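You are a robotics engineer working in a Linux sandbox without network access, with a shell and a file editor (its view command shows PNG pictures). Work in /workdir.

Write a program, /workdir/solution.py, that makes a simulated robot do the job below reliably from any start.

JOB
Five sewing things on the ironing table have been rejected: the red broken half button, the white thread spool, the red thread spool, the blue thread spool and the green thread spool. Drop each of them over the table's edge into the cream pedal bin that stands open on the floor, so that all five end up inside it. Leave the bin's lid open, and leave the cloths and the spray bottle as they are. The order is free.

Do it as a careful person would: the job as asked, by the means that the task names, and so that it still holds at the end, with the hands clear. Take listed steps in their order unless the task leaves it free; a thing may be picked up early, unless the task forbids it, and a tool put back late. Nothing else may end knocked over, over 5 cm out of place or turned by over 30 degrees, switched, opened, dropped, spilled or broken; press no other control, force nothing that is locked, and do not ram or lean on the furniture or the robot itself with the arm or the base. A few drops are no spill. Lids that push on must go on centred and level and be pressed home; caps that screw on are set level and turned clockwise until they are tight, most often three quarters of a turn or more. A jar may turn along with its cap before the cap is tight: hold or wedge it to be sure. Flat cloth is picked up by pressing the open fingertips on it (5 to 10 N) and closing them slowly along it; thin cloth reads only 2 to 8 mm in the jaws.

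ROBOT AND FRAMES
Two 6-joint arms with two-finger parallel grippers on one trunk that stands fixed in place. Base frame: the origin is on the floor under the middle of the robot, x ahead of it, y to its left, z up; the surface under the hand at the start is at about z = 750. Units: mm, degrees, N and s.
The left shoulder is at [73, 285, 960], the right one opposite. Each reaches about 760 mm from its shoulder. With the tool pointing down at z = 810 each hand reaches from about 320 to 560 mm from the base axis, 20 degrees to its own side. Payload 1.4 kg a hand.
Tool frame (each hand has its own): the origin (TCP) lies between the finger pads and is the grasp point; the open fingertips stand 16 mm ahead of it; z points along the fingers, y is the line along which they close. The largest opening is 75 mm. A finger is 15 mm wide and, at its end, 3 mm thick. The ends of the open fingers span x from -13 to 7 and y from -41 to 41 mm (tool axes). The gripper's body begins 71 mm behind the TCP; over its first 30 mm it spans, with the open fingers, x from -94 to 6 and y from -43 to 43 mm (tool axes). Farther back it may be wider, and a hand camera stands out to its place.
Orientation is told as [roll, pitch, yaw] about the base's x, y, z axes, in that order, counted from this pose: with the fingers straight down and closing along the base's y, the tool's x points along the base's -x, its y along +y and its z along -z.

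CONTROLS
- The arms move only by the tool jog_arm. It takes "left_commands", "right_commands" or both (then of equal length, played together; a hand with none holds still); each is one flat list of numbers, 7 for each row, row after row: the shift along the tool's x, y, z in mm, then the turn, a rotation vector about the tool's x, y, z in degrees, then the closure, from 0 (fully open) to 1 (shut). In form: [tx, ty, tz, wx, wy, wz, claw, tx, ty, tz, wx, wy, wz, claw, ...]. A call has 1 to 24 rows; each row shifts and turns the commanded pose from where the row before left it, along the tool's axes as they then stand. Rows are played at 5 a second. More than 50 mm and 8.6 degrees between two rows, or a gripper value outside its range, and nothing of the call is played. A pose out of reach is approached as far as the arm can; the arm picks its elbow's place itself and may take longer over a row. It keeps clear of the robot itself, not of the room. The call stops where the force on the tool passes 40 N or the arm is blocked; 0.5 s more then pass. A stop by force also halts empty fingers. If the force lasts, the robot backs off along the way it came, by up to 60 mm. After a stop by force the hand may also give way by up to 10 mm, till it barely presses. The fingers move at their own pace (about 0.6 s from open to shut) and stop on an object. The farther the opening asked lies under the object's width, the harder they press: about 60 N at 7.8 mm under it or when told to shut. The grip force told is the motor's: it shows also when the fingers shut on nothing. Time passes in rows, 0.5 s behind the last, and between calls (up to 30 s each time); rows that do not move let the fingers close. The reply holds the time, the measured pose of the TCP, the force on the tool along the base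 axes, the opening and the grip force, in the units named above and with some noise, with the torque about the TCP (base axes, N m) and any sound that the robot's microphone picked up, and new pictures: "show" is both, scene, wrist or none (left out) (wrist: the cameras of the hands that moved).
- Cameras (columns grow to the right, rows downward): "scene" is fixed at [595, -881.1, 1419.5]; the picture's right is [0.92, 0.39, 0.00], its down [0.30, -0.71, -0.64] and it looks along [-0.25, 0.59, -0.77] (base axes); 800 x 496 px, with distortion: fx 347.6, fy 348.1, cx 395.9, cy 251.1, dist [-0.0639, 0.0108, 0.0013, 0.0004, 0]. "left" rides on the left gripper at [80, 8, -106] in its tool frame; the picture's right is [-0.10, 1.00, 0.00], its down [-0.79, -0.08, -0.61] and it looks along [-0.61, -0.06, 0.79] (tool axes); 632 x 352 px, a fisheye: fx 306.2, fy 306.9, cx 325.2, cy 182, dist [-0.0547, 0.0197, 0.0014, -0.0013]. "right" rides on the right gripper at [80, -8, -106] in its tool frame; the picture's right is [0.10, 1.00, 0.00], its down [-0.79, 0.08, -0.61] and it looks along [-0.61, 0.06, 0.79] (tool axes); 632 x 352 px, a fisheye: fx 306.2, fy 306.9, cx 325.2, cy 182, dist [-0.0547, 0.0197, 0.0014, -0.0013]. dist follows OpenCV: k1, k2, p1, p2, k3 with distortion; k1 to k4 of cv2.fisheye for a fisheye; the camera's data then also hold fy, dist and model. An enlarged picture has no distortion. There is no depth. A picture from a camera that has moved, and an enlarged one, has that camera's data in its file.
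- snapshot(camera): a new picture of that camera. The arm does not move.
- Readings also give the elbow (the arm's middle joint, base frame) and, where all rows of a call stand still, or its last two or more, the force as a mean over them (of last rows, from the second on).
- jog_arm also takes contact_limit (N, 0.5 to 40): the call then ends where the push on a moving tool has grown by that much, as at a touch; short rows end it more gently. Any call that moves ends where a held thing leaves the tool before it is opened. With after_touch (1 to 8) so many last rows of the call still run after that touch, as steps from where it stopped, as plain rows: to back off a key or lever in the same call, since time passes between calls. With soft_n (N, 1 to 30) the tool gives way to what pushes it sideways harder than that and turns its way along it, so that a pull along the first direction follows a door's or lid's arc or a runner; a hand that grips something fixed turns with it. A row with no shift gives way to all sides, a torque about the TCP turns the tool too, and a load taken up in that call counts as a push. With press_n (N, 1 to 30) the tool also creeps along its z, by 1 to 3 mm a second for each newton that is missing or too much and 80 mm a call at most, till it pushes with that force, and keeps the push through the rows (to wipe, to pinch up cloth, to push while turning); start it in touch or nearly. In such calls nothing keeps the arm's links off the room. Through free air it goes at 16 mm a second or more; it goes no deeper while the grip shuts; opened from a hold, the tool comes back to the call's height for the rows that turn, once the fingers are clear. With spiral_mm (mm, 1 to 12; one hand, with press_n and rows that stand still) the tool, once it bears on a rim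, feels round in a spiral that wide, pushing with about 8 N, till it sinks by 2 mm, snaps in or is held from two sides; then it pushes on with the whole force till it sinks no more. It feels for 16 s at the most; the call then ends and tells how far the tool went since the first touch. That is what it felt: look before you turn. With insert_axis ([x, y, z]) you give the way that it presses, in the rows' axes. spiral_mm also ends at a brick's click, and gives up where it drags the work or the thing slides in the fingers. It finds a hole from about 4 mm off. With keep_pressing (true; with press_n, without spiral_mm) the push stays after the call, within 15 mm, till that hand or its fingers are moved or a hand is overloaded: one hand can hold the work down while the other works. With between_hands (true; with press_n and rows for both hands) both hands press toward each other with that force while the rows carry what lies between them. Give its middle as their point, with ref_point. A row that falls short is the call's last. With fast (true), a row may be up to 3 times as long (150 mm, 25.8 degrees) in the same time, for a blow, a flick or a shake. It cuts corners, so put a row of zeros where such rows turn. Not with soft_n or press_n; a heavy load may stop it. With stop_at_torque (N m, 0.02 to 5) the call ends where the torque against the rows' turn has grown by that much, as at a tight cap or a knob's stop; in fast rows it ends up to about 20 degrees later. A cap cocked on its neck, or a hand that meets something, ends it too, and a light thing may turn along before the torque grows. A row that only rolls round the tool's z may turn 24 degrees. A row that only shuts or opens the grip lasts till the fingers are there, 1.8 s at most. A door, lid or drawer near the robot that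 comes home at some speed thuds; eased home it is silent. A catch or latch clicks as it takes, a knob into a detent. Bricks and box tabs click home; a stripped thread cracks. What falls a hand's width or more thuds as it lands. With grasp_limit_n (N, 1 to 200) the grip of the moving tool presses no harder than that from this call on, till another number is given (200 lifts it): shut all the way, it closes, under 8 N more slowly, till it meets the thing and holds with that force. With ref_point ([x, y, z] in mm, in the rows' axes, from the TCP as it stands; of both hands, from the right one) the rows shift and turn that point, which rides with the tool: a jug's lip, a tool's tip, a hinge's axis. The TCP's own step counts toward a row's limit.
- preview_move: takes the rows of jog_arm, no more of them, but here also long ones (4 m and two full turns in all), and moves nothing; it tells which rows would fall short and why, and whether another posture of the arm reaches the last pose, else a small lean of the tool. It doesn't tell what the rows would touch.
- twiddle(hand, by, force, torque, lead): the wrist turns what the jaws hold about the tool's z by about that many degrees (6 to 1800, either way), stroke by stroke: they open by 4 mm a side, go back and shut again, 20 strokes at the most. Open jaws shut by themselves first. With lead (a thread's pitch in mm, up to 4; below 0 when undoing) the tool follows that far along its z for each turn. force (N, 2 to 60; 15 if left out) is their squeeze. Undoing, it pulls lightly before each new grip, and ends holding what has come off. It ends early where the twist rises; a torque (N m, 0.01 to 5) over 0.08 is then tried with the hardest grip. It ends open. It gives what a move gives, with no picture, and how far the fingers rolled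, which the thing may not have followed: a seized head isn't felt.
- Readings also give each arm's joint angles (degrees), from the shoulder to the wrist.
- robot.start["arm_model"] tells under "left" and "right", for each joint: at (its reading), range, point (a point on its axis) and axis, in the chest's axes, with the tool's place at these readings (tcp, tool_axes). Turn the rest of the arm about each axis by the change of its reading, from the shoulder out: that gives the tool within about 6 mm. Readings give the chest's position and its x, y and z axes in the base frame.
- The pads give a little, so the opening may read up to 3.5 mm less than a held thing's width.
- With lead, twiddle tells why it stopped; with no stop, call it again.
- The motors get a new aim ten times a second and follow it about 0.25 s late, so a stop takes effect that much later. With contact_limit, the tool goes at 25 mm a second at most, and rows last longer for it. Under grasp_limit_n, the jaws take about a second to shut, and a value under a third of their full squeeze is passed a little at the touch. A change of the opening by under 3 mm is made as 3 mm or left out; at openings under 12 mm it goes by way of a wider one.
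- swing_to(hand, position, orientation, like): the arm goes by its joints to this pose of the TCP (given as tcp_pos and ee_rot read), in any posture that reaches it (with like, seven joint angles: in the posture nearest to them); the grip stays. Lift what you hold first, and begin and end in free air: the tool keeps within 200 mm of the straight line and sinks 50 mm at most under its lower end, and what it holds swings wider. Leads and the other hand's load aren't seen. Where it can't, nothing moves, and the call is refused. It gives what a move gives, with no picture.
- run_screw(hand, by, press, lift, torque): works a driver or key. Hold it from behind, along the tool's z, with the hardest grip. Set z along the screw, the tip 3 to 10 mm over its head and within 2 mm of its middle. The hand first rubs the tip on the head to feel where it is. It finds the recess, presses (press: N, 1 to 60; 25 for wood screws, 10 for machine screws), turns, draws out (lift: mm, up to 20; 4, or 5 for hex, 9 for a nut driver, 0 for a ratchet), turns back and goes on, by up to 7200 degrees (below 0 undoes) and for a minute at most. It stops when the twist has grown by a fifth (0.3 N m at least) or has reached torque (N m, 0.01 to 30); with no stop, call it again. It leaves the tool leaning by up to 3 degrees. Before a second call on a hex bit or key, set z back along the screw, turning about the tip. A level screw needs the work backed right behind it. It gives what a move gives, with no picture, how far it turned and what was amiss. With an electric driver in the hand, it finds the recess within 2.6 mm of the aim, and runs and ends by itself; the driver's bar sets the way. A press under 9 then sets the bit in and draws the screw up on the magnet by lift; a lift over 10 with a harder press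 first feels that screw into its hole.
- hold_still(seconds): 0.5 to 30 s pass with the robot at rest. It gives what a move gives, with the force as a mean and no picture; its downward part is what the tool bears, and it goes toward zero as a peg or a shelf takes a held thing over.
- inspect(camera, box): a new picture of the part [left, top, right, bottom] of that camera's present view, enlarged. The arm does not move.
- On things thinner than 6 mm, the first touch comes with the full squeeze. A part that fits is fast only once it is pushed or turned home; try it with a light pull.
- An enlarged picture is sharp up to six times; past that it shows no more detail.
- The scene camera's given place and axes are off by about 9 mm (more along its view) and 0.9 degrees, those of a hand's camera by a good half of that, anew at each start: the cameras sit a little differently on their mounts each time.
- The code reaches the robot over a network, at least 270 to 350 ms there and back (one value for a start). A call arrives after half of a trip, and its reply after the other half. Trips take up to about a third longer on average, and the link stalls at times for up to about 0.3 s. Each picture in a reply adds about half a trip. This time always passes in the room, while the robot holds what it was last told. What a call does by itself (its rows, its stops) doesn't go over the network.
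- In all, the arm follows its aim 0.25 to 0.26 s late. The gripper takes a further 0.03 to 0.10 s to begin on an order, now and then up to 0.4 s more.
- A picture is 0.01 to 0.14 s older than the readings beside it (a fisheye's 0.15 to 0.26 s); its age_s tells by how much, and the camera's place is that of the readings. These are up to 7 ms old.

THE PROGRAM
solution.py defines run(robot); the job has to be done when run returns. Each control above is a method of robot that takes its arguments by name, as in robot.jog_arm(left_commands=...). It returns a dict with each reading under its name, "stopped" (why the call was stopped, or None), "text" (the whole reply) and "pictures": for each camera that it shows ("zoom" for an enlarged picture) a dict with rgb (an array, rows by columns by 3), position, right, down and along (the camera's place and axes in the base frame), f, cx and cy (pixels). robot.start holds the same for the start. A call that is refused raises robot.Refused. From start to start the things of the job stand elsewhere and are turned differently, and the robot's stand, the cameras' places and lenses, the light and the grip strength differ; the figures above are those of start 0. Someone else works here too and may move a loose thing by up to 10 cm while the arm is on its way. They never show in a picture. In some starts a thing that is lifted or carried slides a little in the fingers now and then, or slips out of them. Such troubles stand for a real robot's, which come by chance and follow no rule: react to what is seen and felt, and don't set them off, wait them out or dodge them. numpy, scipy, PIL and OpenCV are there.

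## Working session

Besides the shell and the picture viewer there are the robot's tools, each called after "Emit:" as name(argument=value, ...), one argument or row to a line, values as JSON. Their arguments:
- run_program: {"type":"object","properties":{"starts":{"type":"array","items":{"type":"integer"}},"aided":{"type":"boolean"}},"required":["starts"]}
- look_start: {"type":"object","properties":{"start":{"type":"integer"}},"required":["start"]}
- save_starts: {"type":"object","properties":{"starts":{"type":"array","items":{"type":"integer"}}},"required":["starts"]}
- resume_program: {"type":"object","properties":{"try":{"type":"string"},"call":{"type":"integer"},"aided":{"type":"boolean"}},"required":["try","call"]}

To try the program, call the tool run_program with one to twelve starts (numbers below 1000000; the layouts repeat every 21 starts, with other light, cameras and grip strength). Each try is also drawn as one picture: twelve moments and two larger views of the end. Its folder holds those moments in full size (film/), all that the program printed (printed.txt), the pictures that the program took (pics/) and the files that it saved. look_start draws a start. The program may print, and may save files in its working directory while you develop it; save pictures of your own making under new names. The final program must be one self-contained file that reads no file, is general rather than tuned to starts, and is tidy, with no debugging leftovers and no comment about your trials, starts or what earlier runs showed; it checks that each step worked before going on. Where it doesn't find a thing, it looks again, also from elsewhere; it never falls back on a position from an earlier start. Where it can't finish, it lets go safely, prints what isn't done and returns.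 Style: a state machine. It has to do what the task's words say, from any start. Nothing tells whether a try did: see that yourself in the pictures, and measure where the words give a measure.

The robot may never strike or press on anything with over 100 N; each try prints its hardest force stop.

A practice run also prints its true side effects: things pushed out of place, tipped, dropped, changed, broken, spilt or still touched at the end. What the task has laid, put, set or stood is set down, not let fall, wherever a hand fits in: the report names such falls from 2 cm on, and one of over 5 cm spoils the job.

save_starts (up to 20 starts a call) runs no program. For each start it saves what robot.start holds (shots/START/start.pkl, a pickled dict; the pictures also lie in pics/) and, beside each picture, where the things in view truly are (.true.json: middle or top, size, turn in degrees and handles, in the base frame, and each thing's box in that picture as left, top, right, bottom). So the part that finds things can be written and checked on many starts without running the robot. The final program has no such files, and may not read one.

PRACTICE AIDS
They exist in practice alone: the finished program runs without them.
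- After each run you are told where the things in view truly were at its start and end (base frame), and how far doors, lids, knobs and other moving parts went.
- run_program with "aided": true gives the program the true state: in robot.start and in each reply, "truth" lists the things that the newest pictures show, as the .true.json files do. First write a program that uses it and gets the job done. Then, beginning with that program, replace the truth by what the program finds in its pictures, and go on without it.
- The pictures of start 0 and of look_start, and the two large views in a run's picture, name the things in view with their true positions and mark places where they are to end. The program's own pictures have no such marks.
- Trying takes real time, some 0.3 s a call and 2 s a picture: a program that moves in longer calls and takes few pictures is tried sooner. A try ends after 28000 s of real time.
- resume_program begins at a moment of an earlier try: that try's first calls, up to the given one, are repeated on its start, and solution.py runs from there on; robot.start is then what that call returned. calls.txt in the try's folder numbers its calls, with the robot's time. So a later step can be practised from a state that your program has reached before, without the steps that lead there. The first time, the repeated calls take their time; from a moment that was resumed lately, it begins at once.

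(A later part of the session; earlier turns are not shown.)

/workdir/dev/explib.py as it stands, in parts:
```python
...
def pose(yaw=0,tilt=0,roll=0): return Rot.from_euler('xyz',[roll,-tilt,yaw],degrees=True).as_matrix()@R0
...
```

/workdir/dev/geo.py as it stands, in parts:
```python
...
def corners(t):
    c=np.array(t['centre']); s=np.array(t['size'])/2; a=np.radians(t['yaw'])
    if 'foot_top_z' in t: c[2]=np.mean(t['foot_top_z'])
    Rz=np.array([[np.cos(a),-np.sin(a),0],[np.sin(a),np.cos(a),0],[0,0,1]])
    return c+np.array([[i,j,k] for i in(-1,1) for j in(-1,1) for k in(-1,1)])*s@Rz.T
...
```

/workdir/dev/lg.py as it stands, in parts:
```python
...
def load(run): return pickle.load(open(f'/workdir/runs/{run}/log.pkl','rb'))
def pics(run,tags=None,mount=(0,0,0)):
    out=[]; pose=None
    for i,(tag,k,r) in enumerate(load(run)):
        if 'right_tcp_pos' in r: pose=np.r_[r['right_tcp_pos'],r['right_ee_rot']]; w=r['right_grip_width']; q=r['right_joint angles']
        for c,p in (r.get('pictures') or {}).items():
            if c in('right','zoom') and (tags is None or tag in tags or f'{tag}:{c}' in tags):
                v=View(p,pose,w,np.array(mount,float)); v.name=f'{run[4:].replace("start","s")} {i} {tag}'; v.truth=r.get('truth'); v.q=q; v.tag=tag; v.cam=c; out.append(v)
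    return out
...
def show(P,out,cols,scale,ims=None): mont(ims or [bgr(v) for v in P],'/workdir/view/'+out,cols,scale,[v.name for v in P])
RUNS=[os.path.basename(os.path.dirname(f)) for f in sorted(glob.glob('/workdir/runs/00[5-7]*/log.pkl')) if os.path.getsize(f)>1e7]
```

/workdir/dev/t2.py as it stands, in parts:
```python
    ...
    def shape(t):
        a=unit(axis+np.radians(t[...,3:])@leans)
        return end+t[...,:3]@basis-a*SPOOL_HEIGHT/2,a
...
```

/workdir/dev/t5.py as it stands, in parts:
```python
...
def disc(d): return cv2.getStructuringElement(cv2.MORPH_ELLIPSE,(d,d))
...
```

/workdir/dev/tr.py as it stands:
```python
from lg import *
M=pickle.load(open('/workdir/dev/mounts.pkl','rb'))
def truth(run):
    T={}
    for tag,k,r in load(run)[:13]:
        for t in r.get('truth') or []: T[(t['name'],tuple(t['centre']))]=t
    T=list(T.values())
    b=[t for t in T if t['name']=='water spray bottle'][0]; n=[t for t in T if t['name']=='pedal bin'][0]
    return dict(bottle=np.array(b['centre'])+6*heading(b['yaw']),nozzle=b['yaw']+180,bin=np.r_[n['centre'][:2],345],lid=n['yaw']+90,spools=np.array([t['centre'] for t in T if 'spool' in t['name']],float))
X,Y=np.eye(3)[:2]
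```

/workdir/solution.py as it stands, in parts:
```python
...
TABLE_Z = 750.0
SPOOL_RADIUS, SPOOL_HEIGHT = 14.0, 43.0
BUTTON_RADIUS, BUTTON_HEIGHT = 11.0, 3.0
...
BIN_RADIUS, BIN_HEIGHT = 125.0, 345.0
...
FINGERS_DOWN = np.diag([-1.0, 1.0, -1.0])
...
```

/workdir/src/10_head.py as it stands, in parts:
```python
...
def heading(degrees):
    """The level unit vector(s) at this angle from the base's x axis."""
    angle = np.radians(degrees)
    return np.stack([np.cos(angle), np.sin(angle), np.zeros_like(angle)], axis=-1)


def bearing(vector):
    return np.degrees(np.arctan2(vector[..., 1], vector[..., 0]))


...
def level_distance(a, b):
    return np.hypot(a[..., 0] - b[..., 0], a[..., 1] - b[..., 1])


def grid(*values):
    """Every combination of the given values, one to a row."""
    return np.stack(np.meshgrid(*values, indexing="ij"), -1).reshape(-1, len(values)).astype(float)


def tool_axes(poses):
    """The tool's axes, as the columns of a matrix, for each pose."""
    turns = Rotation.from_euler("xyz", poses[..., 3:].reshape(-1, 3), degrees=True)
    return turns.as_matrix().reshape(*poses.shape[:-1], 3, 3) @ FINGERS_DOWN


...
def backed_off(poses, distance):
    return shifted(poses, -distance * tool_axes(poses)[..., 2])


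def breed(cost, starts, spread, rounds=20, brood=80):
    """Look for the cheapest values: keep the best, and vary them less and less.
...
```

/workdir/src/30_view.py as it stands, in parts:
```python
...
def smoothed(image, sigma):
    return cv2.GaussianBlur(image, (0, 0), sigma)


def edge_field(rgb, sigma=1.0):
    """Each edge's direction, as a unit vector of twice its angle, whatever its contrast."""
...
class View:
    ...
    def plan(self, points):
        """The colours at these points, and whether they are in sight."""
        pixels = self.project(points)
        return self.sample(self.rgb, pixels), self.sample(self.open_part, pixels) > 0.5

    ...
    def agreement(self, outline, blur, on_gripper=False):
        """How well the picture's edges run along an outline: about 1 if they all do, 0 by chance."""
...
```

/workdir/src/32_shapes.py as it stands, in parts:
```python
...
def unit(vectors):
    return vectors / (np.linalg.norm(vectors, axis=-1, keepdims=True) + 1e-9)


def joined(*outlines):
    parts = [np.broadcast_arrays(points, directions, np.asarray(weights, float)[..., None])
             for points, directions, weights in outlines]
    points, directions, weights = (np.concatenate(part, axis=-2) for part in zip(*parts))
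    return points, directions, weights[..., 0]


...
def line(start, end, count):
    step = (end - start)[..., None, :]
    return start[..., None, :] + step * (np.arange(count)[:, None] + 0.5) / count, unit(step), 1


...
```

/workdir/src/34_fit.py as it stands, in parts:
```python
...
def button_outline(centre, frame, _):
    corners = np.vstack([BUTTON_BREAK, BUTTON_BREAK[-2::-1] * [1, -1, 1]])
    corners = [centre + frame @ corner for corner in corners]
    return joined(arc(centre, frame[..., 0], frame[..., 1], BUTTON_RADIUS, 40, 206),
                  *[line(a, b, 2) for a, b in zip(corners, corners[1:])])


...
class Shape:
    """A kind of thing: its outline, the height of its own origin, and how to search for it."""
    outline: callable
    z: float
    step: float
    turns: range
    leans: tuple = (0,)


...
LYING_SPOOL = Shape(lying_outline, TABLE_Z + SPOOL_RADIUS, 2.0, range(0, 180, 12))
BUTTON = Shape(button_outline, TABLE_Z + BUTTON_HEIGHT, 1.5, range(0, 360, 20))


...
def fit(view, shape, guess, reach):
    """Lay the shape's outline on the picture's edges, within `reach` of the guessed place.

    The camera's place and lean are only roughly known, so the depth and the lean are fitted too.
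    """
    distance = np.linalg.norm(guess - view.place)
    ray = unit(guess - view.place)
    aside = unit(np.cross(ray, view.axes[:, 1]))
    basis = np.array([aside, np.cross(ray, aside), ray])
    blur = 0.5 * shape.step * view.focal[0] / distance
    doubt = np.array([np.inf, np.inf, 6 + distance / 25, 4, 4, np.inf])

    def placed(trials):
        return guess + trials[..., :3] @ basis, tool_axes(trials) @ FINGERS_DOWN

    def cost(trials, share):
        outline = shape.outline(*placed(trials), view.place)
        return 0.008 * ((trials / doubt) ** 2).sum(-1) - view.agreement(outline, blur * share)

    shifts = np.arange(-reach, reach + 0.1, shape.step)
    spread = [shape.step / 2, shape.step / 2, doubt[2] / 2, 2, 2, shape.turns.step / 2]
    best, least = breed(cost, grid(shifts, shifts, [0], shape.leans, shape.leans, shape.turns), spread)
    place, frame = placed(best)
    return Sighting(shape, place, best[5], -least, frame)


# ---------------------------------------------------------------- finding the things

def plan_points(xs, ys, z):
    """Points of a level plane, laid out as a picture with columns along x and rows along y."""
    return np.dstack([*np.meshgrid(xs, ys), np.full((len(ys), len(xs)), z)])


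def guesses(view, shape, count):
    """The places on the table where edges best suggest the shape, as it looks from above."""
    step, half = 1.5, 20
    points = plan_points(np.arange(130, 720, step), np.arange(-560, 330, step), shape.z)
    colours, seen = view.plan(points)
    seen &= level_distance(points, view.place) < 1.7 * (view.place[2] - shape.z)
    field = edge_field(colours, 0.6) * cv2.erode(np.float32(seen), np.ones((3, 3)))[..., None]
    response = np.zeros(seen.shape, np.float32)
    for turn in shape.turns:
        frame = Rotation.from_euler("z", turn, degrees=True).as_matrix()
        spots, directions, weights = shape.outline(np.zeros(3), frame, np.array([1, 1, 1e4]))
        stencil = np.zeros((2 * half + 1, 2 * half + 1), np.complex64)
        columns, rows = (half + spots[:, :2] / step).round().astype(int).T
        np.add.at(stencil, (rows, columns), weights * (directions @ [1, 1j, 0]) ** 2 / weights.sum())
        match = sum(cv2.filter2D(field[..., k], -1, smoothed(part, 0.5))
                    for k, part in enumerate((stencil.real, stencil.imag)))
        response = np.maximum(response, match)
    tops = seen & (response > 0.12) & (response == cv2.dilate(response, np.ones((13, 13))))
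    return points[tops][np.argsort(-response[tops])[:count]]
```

View /workdir/view/a.png

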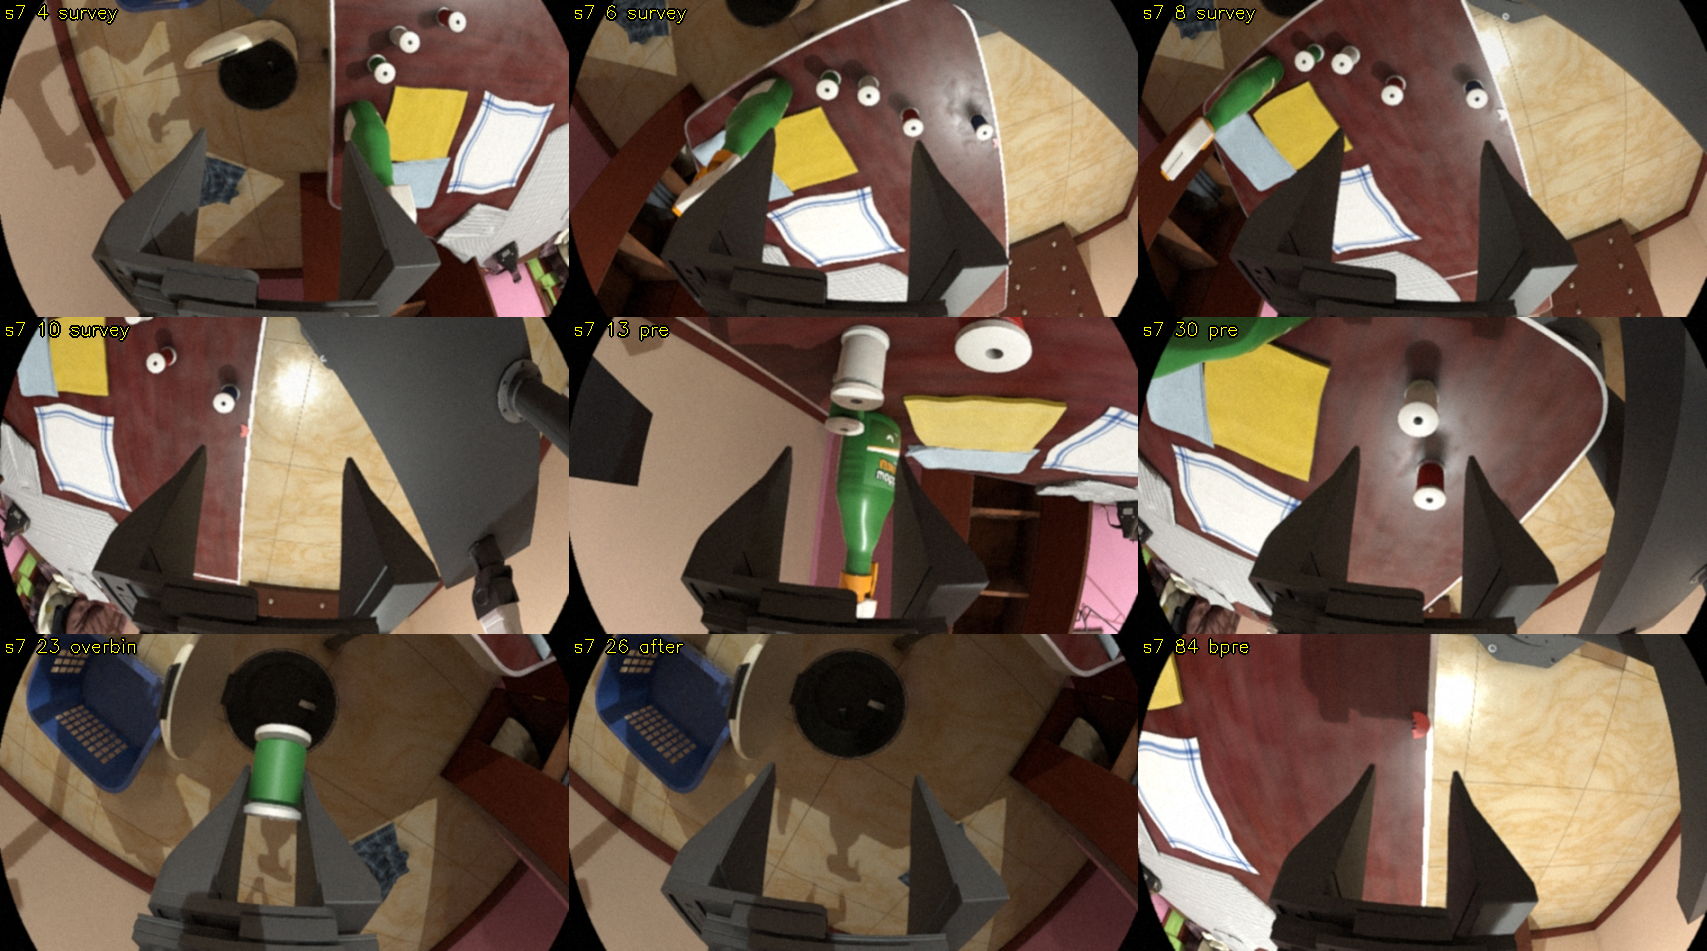

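```bash
cd /workdir/dev; cat > v5.py <<'E'
from tr import *
for run in RUNS[:14:2]:
    L=load(run); r=[x for x in L if x[0] in('touch',)]
    print(run,'z',[x[2]['right_tcp_pos'][2] for x in r],'\n    Fz',[x[2]['right_force'][2] for x in r],'xy',np.array(r[-1][2]['right_tcp_pos'][:2])-r[0][2]['right_tcp_pos'][:2],np.array(r[-1][2]['right_ee_rot'])-r[0][2]['right_ee_rot'])
P=[]
for run in RUNS[:12]: P+=pics(run,['bnear'])
show(P,'a.png',6,0.45)
E
python v5.py
```

```text
005_start0 z [779.1, 775.6, 772.7, 769.2, 767.4, 764.9, 764.7, 764.5, 764.4] 
    Fz [1.4, 1.6, 0.2, 1.7, 1.1, 2.1, 3.7, 4.8, 5.8] xy [2.  1.2] [ 0.3 -0.3  0. ]
005_start2 z [777.3, 774.1, 771.7, 769.1, 767.2, 767.0, 766.8, 766.4, 766.1] 
    Fz [0.5, 1.7, 1.0, 0.9, 3.2, 4.3, 5.1, 7.1, 8.4] xy [0.9 0.9] [0.3 0.2 0. ]
006_start40 z [779.4, 779.7, 778.1, 777.8, 778.0, 773.1, 770.2, 765.3, 764.9] 
    Fz [0.4, 1.2, 1.5, 1.8, 2.2, 0.9, 1.6, 2.3, 1.3] xy [1.7 3.4] [ 0.8 -0.8 -0.4]
007_start11 z [777.0, 773.9, 771.6, 768.6, 766.9, 766.6, 766.4, 766.0, 765.9] 
    Fz [3.0, 2.2, 1.0, 2.4, 3.0, 6.9, 9.3, 11.0, 14.5] xy [-0.7  0. ] [0.1 0.2 0. ]
007_start18 z [777.5, 774.2, 771.3, 768.3, 766.7, 766.4, 766.1, 765.9, 765.6] 
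    Fz [2.1, 2.1, 1.5, 0.9, 3.3, 5.4, 6.7, 8.7, 10.8] xy [0.1 0.1] [0.1 0.  0.1]
007_start3 z [777.9, 774.8, 772.4, 769.9, 769.3, 769.1, 769.0, 768.8, 768.8] 
    Fz [1.8, 1.3, 1.3, 1.8, 3.3, 5.0, 6.8, 7.5, 9.1] xy [0.5 1.3] [-0.2  0.1 -0.1]
007_start5 z [778.2, 774.9, 772.1, 770.3, 770.0, 769.8, 769.9, 769.6, 769.4] 
    Fz [2.0, 0.5, 1.2, 2.6, 3.0, 5.0, 6.2, 7.1, 8.3] xy [ 0.2 -0.1] [-0.2  0.4  0.2]
```

View /workdir/view/a.png

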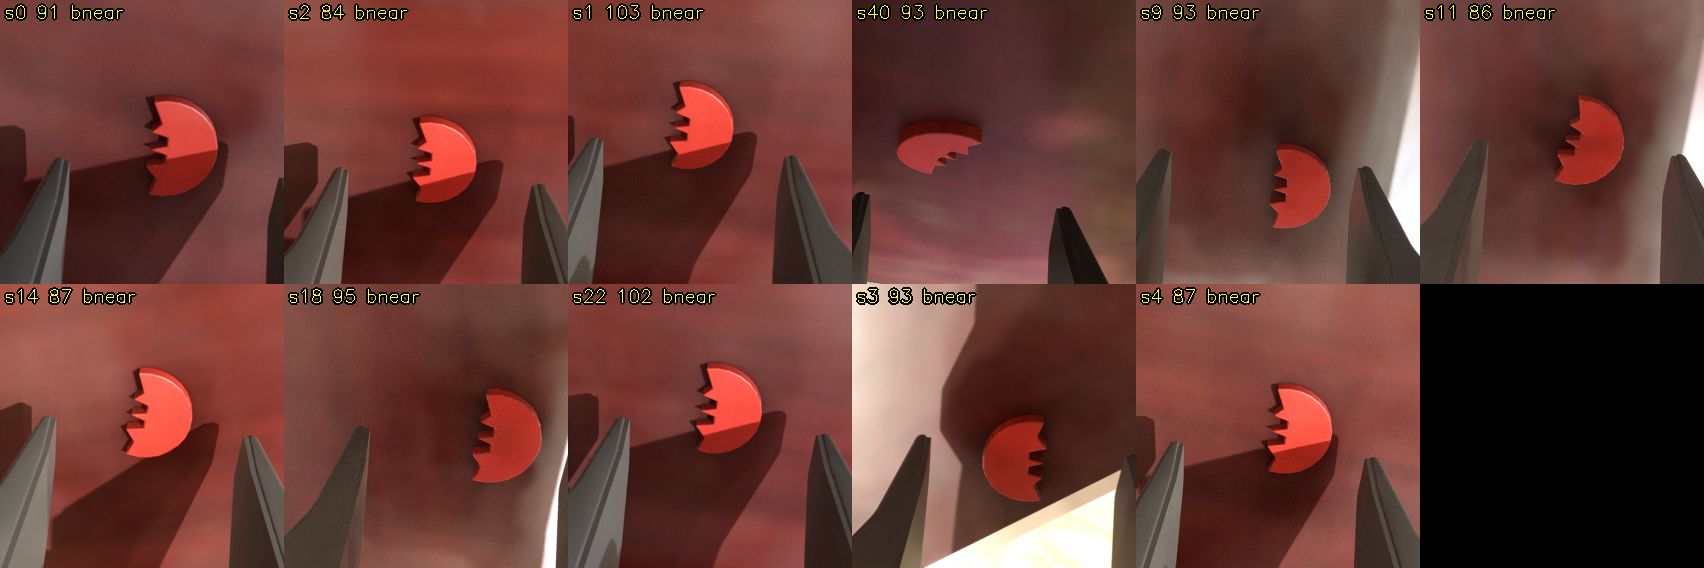

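```bash
cd /workdir/dev; cat > s4.py <<'E'
from tr import *
R=sum([pickle.load(open(f'det{k}.pkl','rb')) for k in(0,1)],[])
R=[x for x in R if x['key']=='spool' and x['ok'] is not None]
rows=[]
for run in RUNS:
    V={v.name:v for v in pics(run,['start','survey','pre:right','bpre:right'],M[run])}
    rr=[x for x in R if x['run']==run]
    for x in rr:
        v=V[x['name']]; fr=x['frame']
        face=v.plan(arc(x['place'],fr[:,0],fr[:,1],8.5,12)[0])[0]; hole=v.plan(x['place'][None])[0][0]
        x['face']=np.percentile(face.min(-1),20); x['hole']=hole.max(); x['sat']=np.median(face.min(-1)/(face.max(-1)+1))
        x['obl']=np.degrees(np.arctan2(level_distance(x['place'],v.place),v.place[2]-792)); x['d']=np.linalg.norm(x['place']-v.place); x['tcp']=np.linalg.norm(x['place']-v.pose[:3])
    out=[]
    for x in rr:
        if x['ok'] and x['tag']=='pre' and x['tcp']<85:
            s=[(y['obl'],level_distance(y['place'],x['place']),y['place'][2]-x['place'][2]) for y in rr if y['ok'] and y['tag']=='survey' and np.allclose(y['true'],x['true'])]
            s.sort(); out.append(' '.join('%d:%d'%a[:2] for a in s)); rows+=s
    print(run[9:],' | '.join(out))
rows=np.array(rows)
for lo,hi in((0,20),(20,30),(30,40),(40,50),(50,70)): 
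    k=(rows[:,0]>=lo)&(rows[:,0]<hi); print(lo,hi,k.sum(),np.percentile(rows[k,1],[50,90,100]),np.percentile(rows[k,2],[0,50,100]))
np.set_printoptions(precision=2)
for ok in(True,False):
    r=[x for x in R if bool(x['ok'])==ok and x['score']>0.25]
    print(ok,len(r),*[(k,np.percentile([f(x) for x in r],[0,2,10,50,90,98,100])) for k,f in dict(score=lambda x:x['score'],face=lambda x:x['face'],ratio=lambda x:x['face']/(x['hole']+1),sat=lambda x:x['sat']).items()],sep='\n  ')
print([(x['name'],round(x['score'],2),round(x['face']/(x['hole']+1),2)) for x in R if not x['ok'] and x['score']>0.25 and x['face']/(x['hole']+1)>1.05])
print([(x['name'],round(x['score'],2),round(x['face']/(x['hole']+1),2),int(x['obl'])) for x in R if x['ok'] and (x['score']<0.3 or x['face']/(x['hole']+1)<1.15)])
E
python s4.py | sed 's/np.float[0-9]*//g'
```

```text
0 33:42 35:19 36:8 37:22 37:8 38:4 39:30 41:41 42:42 43:14 | 29:19 32:11 34:12 46:15 | 48:18 |  |  | 
19 46:31 | 39:32 40:25 43:33 44:22 53:25 | 50:37 51:25
2 16:7 19:2 19:7 26:37 | 16:26 19:30 19:37 26:8 | 29:30 30:44 30:16 31:12 32:45 33:30 34:27 34:19 34:2 36:9 | 20:29 23:5 24:27 25:16 25:13 26:42 31:3 31:6 | 42:10 48:43 52:14
1 28:26 28:18 29:13 29:36 31:36 31:27 31:38 32:11 32:19 33:0 35:4 | 30:37 32:33 34:6 42:39 47:16 | 42:37 45:5 52:14 | 52:44 55:7
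40 47:27 56:30 | 40:31 41:20 44:21 45:39 53:22 54:29 54:42 | 50:34 51:26 54:26 59:36 | 50:37 52:27
9 18:19 19:29 24:15 | 21:26 22:13 24:15 25:10 30:59 36:18 | 35:23 35:26 37:8 38:24 38:22 39:53 42:25 | 17:17 21:11 25:16 38:23
11 13:1 22:5 22:8 | 22:33 23:6 24:5 25:42 26:33 27:11 27:9 30:5 31:10 35:38 35:50 | 22:47 23:27 24:27 25:57 26:38 27:20 27:22 30:35 31:38 35:35 35:49 | 9:3 10:5 27:8 | 28:41 28:39 32:6 32:4 41:14
14 22:30 25:3 25:42 26:30 26:31 27:23 27:10 29:10 | 20:25 22:7 23:38 24:22 27:33 29:47 31:10 32:24 | 9:8 18:34 23:10 | 36:43 37:42 38:29 40:7 41:5 49:36
18 19:31 19:30 19:28 21:19 24:4 34:20 37:23 38:16 | 23:33 27:12 28:25 32:9 44:21 | 42:9 | 48:32
22 28:23 28:19 29:14 29:42 30:31 31:42 31:27 32:46 32:21 34:4 34:12 35:3 | 30:33 32:35 34:9 43:37 47:3 48:19 | 46:8 53:17 | 52:47 53:31 55:10 | 52:55 53:35 55:34
3 19:43 21:34 24:7 24:3 33:30 36:2 | 17:34 22:4 24:34 28:4 42:38 42:7 | 41:33 41:40 43:12 51:6 | 27:40 33:2 36:2 47:6
4 34:31 37:17 37:6 38:18 39:21 39:26 41:11 44:27 45:48 | 37:49 38:31 40:25 40:29 41:12 42:21 | 34:35 37:20 37:5 38:15 39:17 39:30 41:14 44:23 45:45 | 43:40 45:21 45:16 46:8 48:18 49:34 | 35:43 36:22 39:12 44:37
5 17:29 18:2 20:43 23:15 24:22 24:13 | 34:10 35:4 35:27 36:18 37:41 38:10 39:32 39:17 | 34:20 35:24 35:13 36:37 37:12 38:38 39:7 39:12 | 19:24 21:32 23:4 24:12 37:16 | 43:53 46:10 51:34
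7 21:9 23:22 26:13 27:22 27:15 28:20 28:5 31:26 33:32 | 18:44 20:39 22:14 22:10 25:6 | 21:34 23:10 26:38 27:18 27:38 28:10 28:31 31:3 33:5 | 20:41 20:35 24:9 25:4 40:14
0 20 23 [26.7 36.7 44.1] [-37.6   3.6  17.4]
20 30 100 [19.8 40.8 57.4] [-44.5  -9.5  20.4]
30 40 112 [21.1 42.4 59.4] [-45.7  -3.8  27.2]
40 50 58 [22.4 41.1 53.9] [-30.   -7.3  13.9]
50 70 26 [30.4 43.6 55. ] [-23.9  -3.6  30.5]
True
  375
  ('score', array([0.25, 0.25, 0.3 , 0.52, 0.65, 0.7 , 0.77]))
  ('face', array([  0.  ,  20.51,  40.08, 224.5 , 253.05, 254.07, 254.36]))
  ('ratio', array([ 0.  ,  0.37,  0.58,  2.67,  5.14,  7.97, 19.11]))
  ('sat', array([0.15, 0.45, 0.64, 0.96, 0.99, 1.  , 1.  ]))
False
  73
  ('score', array([0.25, 0.25, 0.25, 0.28, 0.34, 0.38, 0.41]))
  ('face', array([  0.3 ,   2.96,   6.52,  46.78, 109.65, 159.74, 169.21]))
  ('ratio', array([0.03, 0.08, 0.22, 0.57, 0.85, 0.94, 1.  ]))
  ('sat', array([0.1 , 0.13, 0.31, 0.61, 0.86, 0.92, 0.98]))
[]
[('s0 6 survey', (0.35), (0.62), 41), ('s0 8 survey', (0.27), (0.62), 33), ('s0 8 survey', (0.14), (0.74), 35), ('s0 8 survey', (0.22), (0.56), 39), ('s0 10 survey', (0.19), (0.72), 37), ('s0 10 survey', (0.44), (0.93), 29), ('s0 10 survey', (0.25), (0.5), 37), ('s0 31 pre', (0.27), (2.55), 56), ('s0 50 pre', (0.21), (0.17), 45), ('s0 68 pre', (0.27), (0.6), 39), ('s0 68 pre', (0.16), (0.1), 44), ('s2 0 start', (0.41), (0.42), 35), ('s2 0 start', (0.3), (0.67), 29), ('s2 4 survey', (0.4), (0.42), 32), ('s2 4 survey', (0.34), (0.58), 26), ('s2 6 survey', (0.24), (0.91), 48), ('s2 6 survey', (0.43), (0.46), 30), ('s2 6 survey', (0.35), (0.65), 26), ('s2 8 survey', (0.26), (0.42), 20), ('s2 8 survey', (0.22), (0.36), 29), ('s2 8 survey', (0.17), (0.18), 30), ('s2 10 survey', (0.26), (0.38), 24), ('s2 10 survey', (0.27), (0.67), 25), ('s2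 10 survey', (0.2), (0.31), 34), ('s2 10 survey', (0.19), (0.18), 33), ('s2 13 pre', (0.2), (0.63), 33), ('s40 0 start', (0.31), (0.57), 34), ('s40 0 start', (0.23), (0.61), 36), ('s40 6 survey', (0.11), (0.72), 54), ('s40 6 survey', (0.12), (0.37), 53), ('s40 6 survey', (0.07), (0.17), 59), ('s40 8 survey', (0.18), (0.49), 50), ('s40 10 survey', (0.19), (0.65), 45), ('s40 10 survey', (0.23), (0.39), 40), ('s40 10 survey', (0.15), (0.16), 50), ('s40 30 pre', (0.25), (0.4), 46), ('s11 0 start', (0.37), (0.51), 23), ('s11 0 start', (0.24), (0.61), 30), ('s11 0 start', (0.21), (0.61), 25), ('s11 4 survey', (0.25), (0.65), 35), ('s11 6 survey', (0.41), (0.65), 25), ('s11 6 survey', (0.23), (0.78), 35), ('s11 8 survey', (0.38), (0.46), 22), ('s11 8 survey', (0.21), (0.58), 28), ('s11 8 survey', (0.22), (0.69), 23), ('s11 10 survey', (0.24), (0.44), 26), ('s11 10 survey', (0.22), (0.49), 28), ('s11 10 survey', (0.26), (0.65), 27), ('s11 13 pre', (0.22), (0.73), 39), ('s11 31 pre', (0.22), (0.88), 31), ('s18 0 start', (0.29), (0.5), 38), ('s18 0 start', (0.21), (0.62), 32), ('s18 4 survey', (0.21), (0.0), 37), ('s18 6 survey', (0.4), (0.96), 34), ('s18 8 survey', (0.31), (0.57), 19), ('s18 8 survey', (0.2), (0.63), 48), ('s18 8 survey', (0.26), (0.79), 28), ('s18 10 survey', (0.36), (0.46), 19), ('s18 10 survey', (0.28), (0.58), 23), ('s18 10 survey', (0.25), (0.28), 19), ('s18 13 pre', (0.18), (0.37), 55), ('s3 6 survey', (0.32), (0.72), 33), ('s3 6 survey', (0.23), (0.86), 42), ('s3 8 survey', (0.31), (0.55), 19), ('s3 8 survey', (0.39), (0.73), 24), ('s3 10 survey', (0.4), (0.69), 27), ('s3 10 survey', (0.49), (0.64), 17), ('s3 10 survey', (0.25), (0.44), 21), ('s3 10 survey', (0.2), (0.47), 41), ('s3 10 survey', (0.16), (0.25), 41), ('s5 0 start', (0.36), (0.54), 13), ('s5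 6 survey', (0.17), (0.55), 37), ('s5 6 survey', (0.39), (0.64), 20), ('s5 8 survey', (0.42), (0.77), 21), ('s5 8 survey', (0.33), (0.41), 17), ('s5 8 survey', (0.18), (0.54), 34), ('s5 8 survey', (0.23), (0.55), 43), ('s5 10 survey', (0.23), (0.56), 36), ('s5 10 survey', (0.46), (0.64), 19), ('s5 10 survey', (0.16), (0.36), 35), ('s5 30 pre', (0.24), (0.31), 19), ('s5 49 pre', (0.17), (0.45), 19), ('s19 0 start', (0.31), (0.55), 38), ('s19 8 survey', (0.12), (0.2), 53), ('s19 8 survey', (0.2), (0.49), 50), ('s19 10 survey', (0.52), (1.07), 50), ('s19 10 survey', (0.24), (0.53), 39), ('s19 10 survey', (0.2), (0.7), 43), ('s19 13 pre', (0.25), (0.56), 37), ('s19 34 pre', (0.25), (0.55), 46), ('s19 55 pre', (0.13), (0.6), 49), ('s19 55 pre', (0.12), (0.56), 44), ('s1 0 start', (0.31), (0.88), 36), ('s1 0 start', (0.22), (0.58), 30), ('s1 0 start', (0.2), (0.47), 28), ('s1 4 survey', (0.22), (0.51), 31), ('s1 6 survey', (0.25), (0.52), 29), ('s1 6 survey', (0.23), (0.89), 42), ('s1 6 survey', (0.13), (0.65), 32), ('s1 8 survey', (0.34), (0.8), 32), ('s1 8 survey', (0.23), (0.42), 28), ('s1 8 survey', (0.26), (0.68), 28), ('s1 8 survey', (0.19), (0.18), 52), ('s1 8 survey', (0.16), (0.65), 42), ('s1 10 survey', (0.35), (0.67), 30), ('s1 10 survey', (0.24), (0.59), 31), ('s1 10 survey', (0.17), (0.32), 31), ('s1 13 pre', (0.47), (0.35), 47), ('s9 0 start', (0.24), (0.67), 36), ('s9 0 start', (0.21), (0.82), 34), ('s9 6 survey', (0.22), (0.72), 39), ('s9 6 survey', (0.27), (0.93), 30), ('s9 8 survey', (0.38), (0.68), 21), ('s9 8 survey', (0.23), (0.59), 35), ('s9 10 survey', (0.45), (0.8), 17), ('s9 10 survey', (0.28), (0.62), 22), ('s9 10 survey', (0.19), (0.22), 38), ('s9 10 survey', (0.22), (0.45), 35), ('s9 33 pre', (0.34), (0.7), 22), ('s14 0 start', (0.26), (0.48), 23),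 ('s14 0 start', (0.31), (0.68), 27), ('s14 0 start', (0.21), (0.64), 24), ('s14 0 start', (0.16), (0.86), 35), ('s14 4 survey', (0.29), (0.59), 27), ('s14 4 survey', (0.22), (0.45), 25), ('s14 4 survey', (0.26), (0.57), 29), ('s14 6 survey', (0.29), (0.67), 27), ('s14 6 survey', (0.44), (0.68), 18), ('s14 6 survey', (0.23), (0.45), 22), ('s14 8 survey', (0.29), (0.35), 26), ('s14 8 survey', (0.22), (0.6), 36), ('s14 8 survey', (0.28), (0.43), 20), ('s14 8 survey', (0.32), (0.48), 26), ('s14 10 survey', (0.2), (0.48), 37), ('s14 10 survey', (0.19), (0.39), 23), ('s14 10 survey', (0.17), (0.18), 38), ('s22 0 start', (0.28), (0.71), 30), ('s22 4 survey', (0.23), (0.52), 31), ('s22 4 survey', (0.13), (0.57), 34), ('s22 6 survey', (0.21), (0.93), 43), ('s22 6 survey', (0.25), (0.54), 30), ('s22 6 survey', (0.44), (0.53), 47), ('s22 8 survey', (0.34), (0.89), 32), ('s22 8 survey', (0.26), (0.41), 28), ('s22 8 survey', (0.27), (0.64), 28), ('s22 8 survey', (0.19), (0.19), 52), ('s22 8 survey', (0.21), (0.58), 53), ('s22 10 survey', (0.32), (0.69), 30), ('s22 10 survey', (0.26), (0.62), 31), ('s22 10 survey', (0.25), (0.42), 32), ('s22 10 survey', (0.15), (0.37), 29), ('s22 53 pre', (0.18), (0.58), 49), ('s22 74 pre', (0.13), (0.47), 56), ('s4 4 survey', (0.2), (0.44), 44), ('s4 6 survey', (0.21), (0.56), 45), ('s4 6 survey', (0.22), (0.57), 38), ('s4 6 survey', (0.18), (0.59), 37), ('s4 8 survey', (0.19), (0.46), 43), ('s4 8 survey', (0.23), (0.43), 34), ('s4 8 survey', (0.26), (0.63), 35), ('s4 8 survey', (0.16), (0.38), 45), ('s4 10 survey', (0.23), (0.4), 45), ('s4 10 survey', (0.16), (0.5), 40), ('s4 10 survey', (0.28), (0.58), 36), ('s4 10 survey', (0.19), (0.42), 37), ('s4 10 survey', (0.15), (0.13), 38), ('s4 45 pre', (0.38), (0.0), 24), ('s4 45 pre', (0.3), (0.36), 28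), ('s7 0 start', (0.37), (0.92), 42), ('s7 0 start', (0.26), (0.41), 21), ('s7 0 start', (0.22), (0.59), 20), ('s7 4 survey', (0.25), (0.42), 22), ('s7 4 survey', (0.22), (0.45), 20), ('s7 4 survey', (0.24), (0.57), 28), ('s7 6 survey', (0.24), (0.37), 19), ('s7 6 survey', (0.24), (0.49), 18), ('s7 6 survey', (0.23), (0.65), 26), ('s7 8 survey', (0.34), (0.75), 20), ('s7 8 survey', (0.26), (0.42), 21), ('s7 8 survey', (0.28), (0.26), 28), ('s7 10 survey', (0.32), (0.51), 20), ('s7 10 survey', (0.18), (0.37), 27), ('s7 10 survey', (0.25), (0.25), 27), ('s7 13 pre', (0.17), (0.38), 56), ('s7 30 pre', (0.36), (0.11), 42), ('s7 48 pre', (0.34), (0.74), 28)]
```

```bash
cd /workdir/dev; cat > s4.py <<'E'
from tr import *
R=sum([pickle.load(open(f'det{k}.pkl','rb')) for k in(0,1)],[])
R=[x for x in R if x['key']=='spool' and x['ok']]
rows=[];sc=[]
for run in RUNS:
    V={v.name:v for v in pics(run,['start','survey','pre:right','bpre:right'],M[run])}
    rr=[x for x in R if x['run']==run]
    for x in rr:
        v=V[x['name']]; fr=x['frame']
        face=v.plan(arc(x['place'],fr[:,0],fr[:,1],8.5,12)[0])[0]; hole=v.plan(x['place'][None])[0][0]
        x['ratio']=np.percentile(face.min(-1),20)/(hole.max()+1)
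        x['obl']=np.degrees(np.arctan2(level_distance(x['place'],v.place),v.place[2]-792)); x['tcp']=np.linalg.norm(x['place']-v.pose[:3])
        x['off']=np.degrees(np.arccos(unit(x['place']-v.place)@v.axes[:,2]))
    rr=[x for x in rr if x['ratio']>1.25]; sc+=[(x['score'],x['ratio']) for x in rr]
    out=[]
    for x in rr:
        if x['tag']=='pre' and x['tcp']<85:
            s=[(y['obl'],level_distance(y['place'],x['place']),y['place'][2]-x['place'][2],y['off']) for y in rr if y['tag']=='survey' and np.allclose(y['true'],x['true'])]
            s.sort(); out.append(' '.join('%d:%d'%a[:2] for a in s)); rows+=s
    print(run[9:],' | '.join(out))
rows=np.array(rows)
for lo,hi in((0,25),(25,35),(35,45),(45,70)): 
    k=(rows[:,0]>=lo)&(rows[:,0]<hi); print(lo,hi,k.sum(),np.percentile(rows[k,1],[50,90,100]),np.percentile(rows[k,2],[0,50,100]))
np.set_printoptions(precision=2); print(np.percentile(sc,[0,1,3,10,50],axis=0).T)
E
python s4.py
```

```text
0 36:8 38:4 42:42 43:14 | 32:11 34:12 46:15 | 48:18 | 
19 46:31 | 44:22 53:25 | 51:25
2 16:7 19:2 19:7 | 31:12 34:19 34:2 36:9 | 23:5 25:13 31:3 31:6 | 42:10 52:14
1 29:13 32:19 33:0 35:4 | 34:6 47:16 | 45:5 52:14 | 
40 47:27 56:30 | 41:20 44:21 54:29 | 51:26 54:26 | 52:27
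9 18:19 19:29 24:15 | 24:15 25:10 36:18 | 37:8 38:22 42:25 | 21:11 25:16 38:23
11 13:1 22:5 22:8 | 24:5 27:9 30:5 31:10 | 9:3 10:5 27:8 | 32:6 32:4 41:14
14 25:3 27:23 29:10 | 22:7 24:22 31:10 32:24 | 9:8 23:10 | 40:7 41:5 49:36
18 21:19 24:4 38:16 | 27:12 32:9 44:21 | 42:9 | 
22 29:14 32:21 34:4 35:3 | 34:9 48:19 | 46:8 53:17 | 55:10
3 24:7 24:3 36:2 | 22:4 28:4 42:7 | 43:12 51:6 | 33:2 36:2 47:6
4 37:6 39:21 39:26 41:11 | 40:29 41:12 42:21 | 37:5 39:17 39:30 41:14 | 46:8 48:18 49:34 | 39:12 44:37
5 18:2 23:15 24:22 24:13 | 35:4 38:10 39:32 39:17 | 23:4 24:12 37:16 | 46:10 51:34
7 22:14 22:10 25:6 | 23:10 28:10 31:3 33:5 | 24:9 25:4 40:14
0 25 34 [ 8.2 19.3 29.2] [-9.   7.8 20.4]
25 35 38 [ 9.4 19.3 24.2] [-12.    4.5  15.7]
35 45 45 [14.2 28.2 42.6] [-21.3  -2.2  20.4]
45 70 27 [18.9 32.4 36.9] [-24.   -4.   11.5]
[[0.27 0.33 0.36 0.41 0.55]
 [1.32 1.37 1.5  1.85 3.27]]
```

```bash
cd /workdir/src; python - <<'E'
import re
s=open('34_fit.py').read()
head,tail=s.split('# ---------------------------------------------------------------- finding the things')
head=head.replace('''    return joined(arc(centre, frame[..., 0], frame[..., 1], BUTTON_RADIUS, 40, 206),
                  *[line(a, b, 2) for a, b in zip(corners, corners[1:])])
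''','''    return joined(arc(centre, frame[..., 0], frame[..., 1], BUTTON_RADIUS, 30, 206),
                  *[line(a, b, 3) for a, b in zip(corners, corners[1:])])


def rim_outline(centre, frame, _):
    return joined(arc(centre, frame[..., 0], frame[..., 1], BIN_RADIUS, 60))


def open_bin_outline(centre, frame, eye):
    """The rim, and the lid that stands on its hinge at the frame's x side."""
    out, aside, up = np.moveaxis(frame, -1, 0)
    lid = arc(centre + LID_OUT * out + LID_UP * up, up + np.radians(LID_LEAN) * out, aside,
              LID_RADIUS, 70, 300)
    return joined(rim_outline(centre, frame, eye), lid)
''')
head=head.replace('''    turns: range
    leans: tuple = (0,)
''','''    turns: range
''').replace('''BUTTON = Shape(button_outline, TABLE_Z + BUTTON_HEIGHT, 1.5, range(0, 360, 20))
''','''BUTTON = Shape(button_outline, TABLE_Z + BUTTON_HEIGHT, 1.0, range(0, 360, 15))
RIM = Shape(rim_outline, BIN_HEIGHT, 6.0, range(1))
''').replace("shape.leans, shape.leans","[0], [0]")
open('34_fit.py','w').write(head.rstrip()+'\n\n\n')
open('36_find.py','w').write('''# ---------------------------------------------------------------- finding the things

TABLE_AREA = np.arange(120, 740, 1.5), np.arange(-600, 360, 1.5)


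def plan_points(xs, ys, z):
    """Points of a level plane, laid out as a picture with columns along x and rows along y."""
    return np.dstack([*np.meshgrid(xs, ys), np.full((len(ys), len(xs)), z)])


def table_plan(view, z):
    """The picture as if seen from above, at one height: points, colours, and what is seen well."""
    points = plan_points(*TABLE_AREA, z)
    colours, seen = view.plan(points)
    return points, colours, seen & (level_distance(points, view.place) < 2.2 * (view.place[2] - z))


def peaks(points, response, least, count):
    tops = (response > least) & (response == cv2.dilate(response, np.ones((13, 13))))
    return points[tops][np.argsort(-response[tops])[:count]]


def edge_guesses(view, shape):
    """The places on the table where edges best suggest the shape, as it looks from above."""
    points, colours, seen = table_plan(view, shape.z)
    field = edge_field(colours, 0.6) * cv2.erode(np.float32(seen), np.ones((3, 3)))[..., None]
    step, half = points[0, 1, 0] - points[0, 0, 0], 20
    response = np.zeros(seen.shape, np.float32)
    for turn in shape.turns:
        frame = Rotation.from_euler("z", turn, degrees=True).as_matrix()
        spots, directions, weights = shape.outline(np.zeros(3), frame, np.array([1, 1, 1e4]))
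        stencil = np.zeros((2 * half + 1, 2 * half + 1), np.complex64)
        columns, rows = (half + spots[:, :2] / step).round().astype(int).T
        np.add.at(stencil, (rows, columns), weights * (directions @ [1, 1j, 0]) ** 2 / weights.sum())
        match = sum(cv2.filter2D(field[..., k], -1, smoothed(part, 0.5))
                    for k, part in enumerate((stencil.real, stencil.imag)))
        response = np.maximum(response, match)
    return peaks(points, response * seen, 0.12, 10)


def shows_spool(view, sighting):
    """Whether a fitted spool has a bright flange with a dark hole in it."""
    face = view.plan(arc(sighting.place, *sighting.frame.T[:2], 8.5, 12)[0])[0]
    hole = view.plan(sighting.place[None])[0]
    return sighting.score > 0.3 and np.percentile(face.min(-1), 20) > 1.25 * (hole.max() + 1)


def find_spools(view):
    spools = []
    for sighting in sorted((fit(view, STANDING_SPOOL, guess, 3) for guess in edge_guesses(view, STANDING_SPOOL)),
                           key=lambda sighting: -sighting.score):
        apart = all(level_distance(sighting.place, other.place) > 25 for other in spools)
        if apart and shows_spool(view, sighting):
            spools.append(sighting)
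    return spools


def thread_colours(view, spool):
    """The colours' names, from the one that the spool's thread is most like to the least."""
    axis = spool.frame[:, 2]
    middle = spool.place - axis * SPOOL_HEIGHT * 0.6
    aside = unit(np.cross(axis, view.place - middle))
    colours, _ = view.plan(arc(middle, np.cross(aside, axis), aside, THREAD_RADIUS, 9, 80)[0])
    red, green, blue = np.log(np.median(colours, axis=0) + 5)
    likeness = {"white": 0.2, "red": red - max(green, blue) - 0.3, "green": green - max(red, blue) + 0.1,
                "blue": blue - max(red, green) + 0.1}
    return sorted(likeness, key=likeness.get, reverse=True)


def redness(colours):
    red, green, blue = np.moveaxis(colours, -1, 0)
    return np.maximum(red - green - np.abs(green - blue), 0)


def button_guesses(view):
    """The places of spots of the button's size that are lighter or redder than what is round them."""
    points, colours, seen = table_plan(view, BUTTON.z)
    colours = smoothed(colours, 0.7)
    cues = np.dstack([colours[..., 0], 2 * redness(colours)])
    small, large = (cv2.morphologyEx(cues, cv2.MORPH_OPEN, cv2.getStructuringElement(cv2.MORPH_ELLIPSE, size))
                    for size in ((5, 5), (15, 15)))
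    spots = np.minimum(np.maximum(small - large, 0).sum(-1), 30 + 3 * redness(colours))
    return peaks(points, (smoothed(spots, 2.5) - smoothed(spots, 8)) * seen, 6, 3)


def find_bottle(view):
    """The bottle's place, where green at every height lies under an orange collar, and the share that does."""
    layers = [(5, 16), (30, 20), (55, 20), (80, 20), (105, 16), (130, 12), (147, 8)] + [(158, 8)] * 3
    votes = 0
    for height, radius in layers:
        points = plan_points(TABLE_AREA[0][::2], TABLE_AREA[1][::2], TABLE_Z + height)
        colours, seen = view.plan(points)
        red, green, blue = np.moveaxis(colours, -1, 0)
        if height < 150:
            matches = green > 1.2 * np.maximum(red, blue) + 3
        else:
            matches = (red > 1.35 * green) & (green > 1.7 * blue + 5)
        votes = votes + smoothed(np.float32(np.where(seen, matches, 0.3)), radius / 3) / len(layers)
    return points.reshape(-1, 3)[votes.argmax()], votes.max()


def find_rim(view):
    """The open bin's rim, round a dark disc. Its score is how dark the disc is against the floor."""
    points = plan_points(np.arange(-100, 900, 6), np.arange(-1000, 300, 6), BIN_HEIGHT)
    colours, seen = view.plan(points)
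    dark = np.float32(np.where(seen, colours.max(-1) < 42, 0.3))
    radii = 6 * np.hypot(*np.mgrid[-28:29, -28:29])
    inside, around = np.float32(radii < 110), np.float32((radii > 138) & (radii < 165))
    response = cv2.filter2D(dark, -1, inside / inside.sum() - around / around.sum())
    return fit(view, RIM, points.reshape(-1, 3)[response.argmax()], 24), response.max()


HINGES = np.arange(0, 360, 4)


def hinge_votes(view, rim):
    """How well the open lid fits the picture, for each of HINGES."""
    leans = np.arange(-4.5, 5, 1.5)
    trials = grid([0], [0], [0], leans, leans, HINGES)
    outline = open_bin_outline(rim + trials[:, :3], tool_axes(trials) @ FINGERS_DOWN, view.place)
    scores = view.agreement(outline, 1) - 0.008 * ((trials[:, 3:5] / 4) ** 2).sum(-1)
    return scores.reshape(-1, len(HINGES)).max(0)


def find_table_edge(view, rim, bottle):
    """The straight edge between the bin and the bottle: a point of it, the way inward, and a score."""
    foot = np.r_[rim[:2], TABLE_Z]

    def cost(trials, share):
        inward, along = heading(trials[:, 0]), heading(trials[:, 0] + 90)
        middle = foot + trials[:, 1:] * inward
        unlikely = (np.abs(((bottle - middle) * inward).sum(-1) - 65) > 60) | (trials[:, 1] < 20)
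        edge = joined(line(middle - 170 * along, middle + 170 * along, 60))
        return 0.3 * unlikely - view.agreement(edge, 3 * share)

    starts = grid(bearing(bottle - foot) + np.arange(-70, 71, 1.5), np.arange(20, 320, 2))
    (inward, distance), least = breed(cost, starts, [1, 2], rounds=10)
    return foot + distance * heading(inward), inward, -least


''')
E
cd ../dev; cat > u1.py <<'E'
from tr import *
import collections
np.set_printoptions(precision=2)
ims=[];L=[];miss=0;tot=0;false=0;bt=[];bf=[]
for run in RUNS[int(sys.argv[1])::2]:
    T=truth(run); out=[]
    for v in pics(run,['survey','pre:right','bpre:right'],M[run]):
        S=[np.array(t['centre'],float) for t in v.truth if 'spool' in t['name'] and t['centre'][2]>700]
        F=find_spools(v)
        false+=sum(1 for f in F if not S or level_distance(np.array(S),f.place).min()>50)
        if v.tag=='pre':
            q=backed_off(v.pose,-75); s=min(S,key=lambda s:level_distance(s,q)); near=[f for f in F if level_distance(f.place,s)<30]
            g=fit(v,STANDING_SPOOL,np.r_[s[:2],792]+[15,-20,10],36)
            out.append((thread_colours(v,near[0])[0] if near else 'MISS')+'(%d %.2f %d %d)'%(v.pose[4],g.score,level_distance(g.place,near[0].place if near else s),shows_spool(v,g)))
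        if v.tag=='survey':
            b,sc=find_bottle(v)
            if sc>0.55: out.append('B%.2f%s'%(sc,(b-T['bottle'])[:2].round().astype(int).tolist()))
    for v in pics(run,['bpre:zoom','bnear','bat'],M[run]):
        B=[np.array(t['centre'],float) for t in v.truth if 'button' in t['name']]
        if not B: continue
        c=v.place+v.axes[:,2]*(753-v.place[2])/v.axes[2,2]
        f=fit(v,BUTTON,np.r_[B[0][:2],753],20); bt.append(f.score); out.append('b%.2f %.0f'%(f.score,f.place[2]))
    print(run[9:],' '.join(out).replace(', ',','),flush=True)
print('false',false)
E
(python u1.py 0 > /tmp/o0 2>&1 &) ; python u1.py 1 > /tmp/o1 2>&1; sleep 15; cat /tmp/o0 /tmp/o1
```

```text
0 B0.71[-19,-8] white(0 0.64 0 1) green(0 0.49 0 1) blue(-5 0.61 0 1) red(-20 0.71 0 1) b0.77 752 b0.70 753 b0.71 750
2 B0.67[-3,0] green(0 0.65 0 1) red(0 0.69 0 1) white(0 0.68 0 1) blue(0 0.53 0 1) b0.75 754 b0.70 755 b0.72 753
40 B0.67[-37,-5] white(-15 0.64 0 1) green(0 0.69 0 1) red(-24 0.72 0 1) blue(-10 0.67 0 1) b0.69 750 b0.71 750 b0.36 779
11 B0.71[-4,-8] blue(0 0.67 0 1) white(-4 0.51 0 1) green(4 0.65 0 1) red(0 0.68 0 1) b0.64 754 b0.56 753 b0.55 753
18 B0.72[14,-8] white(0 0.64 0 1) green(0 0.55 0 1) blue(-5 0.57 0 1) red(-15 0.64 0 1) b0.75 751 b0.60 755 b0.58 753
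3 B0.71[-10,-1] B0.71[-4,2] B0.65[-1,-1] B0.58[2,-1] green(0 0.70 0 1) white(4 0.46 0 1) red(0 0.65 0 1) blue(0 0.49 0 1) b0.79 755 b0.71 755 b0.71 755
5 B0.69[-16,-11] B0.57[2,19] green(0 0.69 0 1) white(0 0.66 0 1) blue(0 0.54 0 1) red(-8 0.60 0 1) b0.79 757 b0.70 757 b0.69 757
false 0
19 B0.66[-40,-8] white(-15 0.67 0 1) green(0 0.69 0 1) red(-24 0.63 0 1) blue(-10 0.73 0 1)
1 B0.64[3,0] white(0 0.65 0 1) green(0 0.51 0 1) blue(-5 0.65 0 1) red(-30 0.70 0 1) b0.75 754 b0.70 754 b0.69 753
9 white(29 0.77 0 1) blue(0 0.65 0 1) red(0 0.66 0 1) green(5 0.53 0 1) b0.34 757 b0.64 755 b0.62 754
14 B0.59[-7,0] white(-4 0.54 0 1) blue(0 0.71 0 1) green(4 0.67 0 1) red(0 0.65 0 1) b0.72 755 b0.71 754 b0.72 752
22 B0.59[6,3] white(0 0.67 0 1) green(0 0.48 0 1) blue(-5 0.64 0 1) red(-30 0.69 0 1) b0.75 753 b0.71 754 b0.70 751
4 B0.74[-12,-11] B0.67[24,-5] B0.58[15,19] white(0 0.60 0 1) red(-5 0.63 0 1) green(-5 0.64 0 1) blue(0 0.59 0 1) b0.71 753 b0.65 754 b0.67 750
7 B0.63[-10,6] B0.57[-16,9] MISS(-44 0.34 50 0) white(-5 0.51 0 1) red(0 0.70 0 1) blue(0 0.62 0 1) b0.75 751 b0.71 752 b0.66 752
false 0
```

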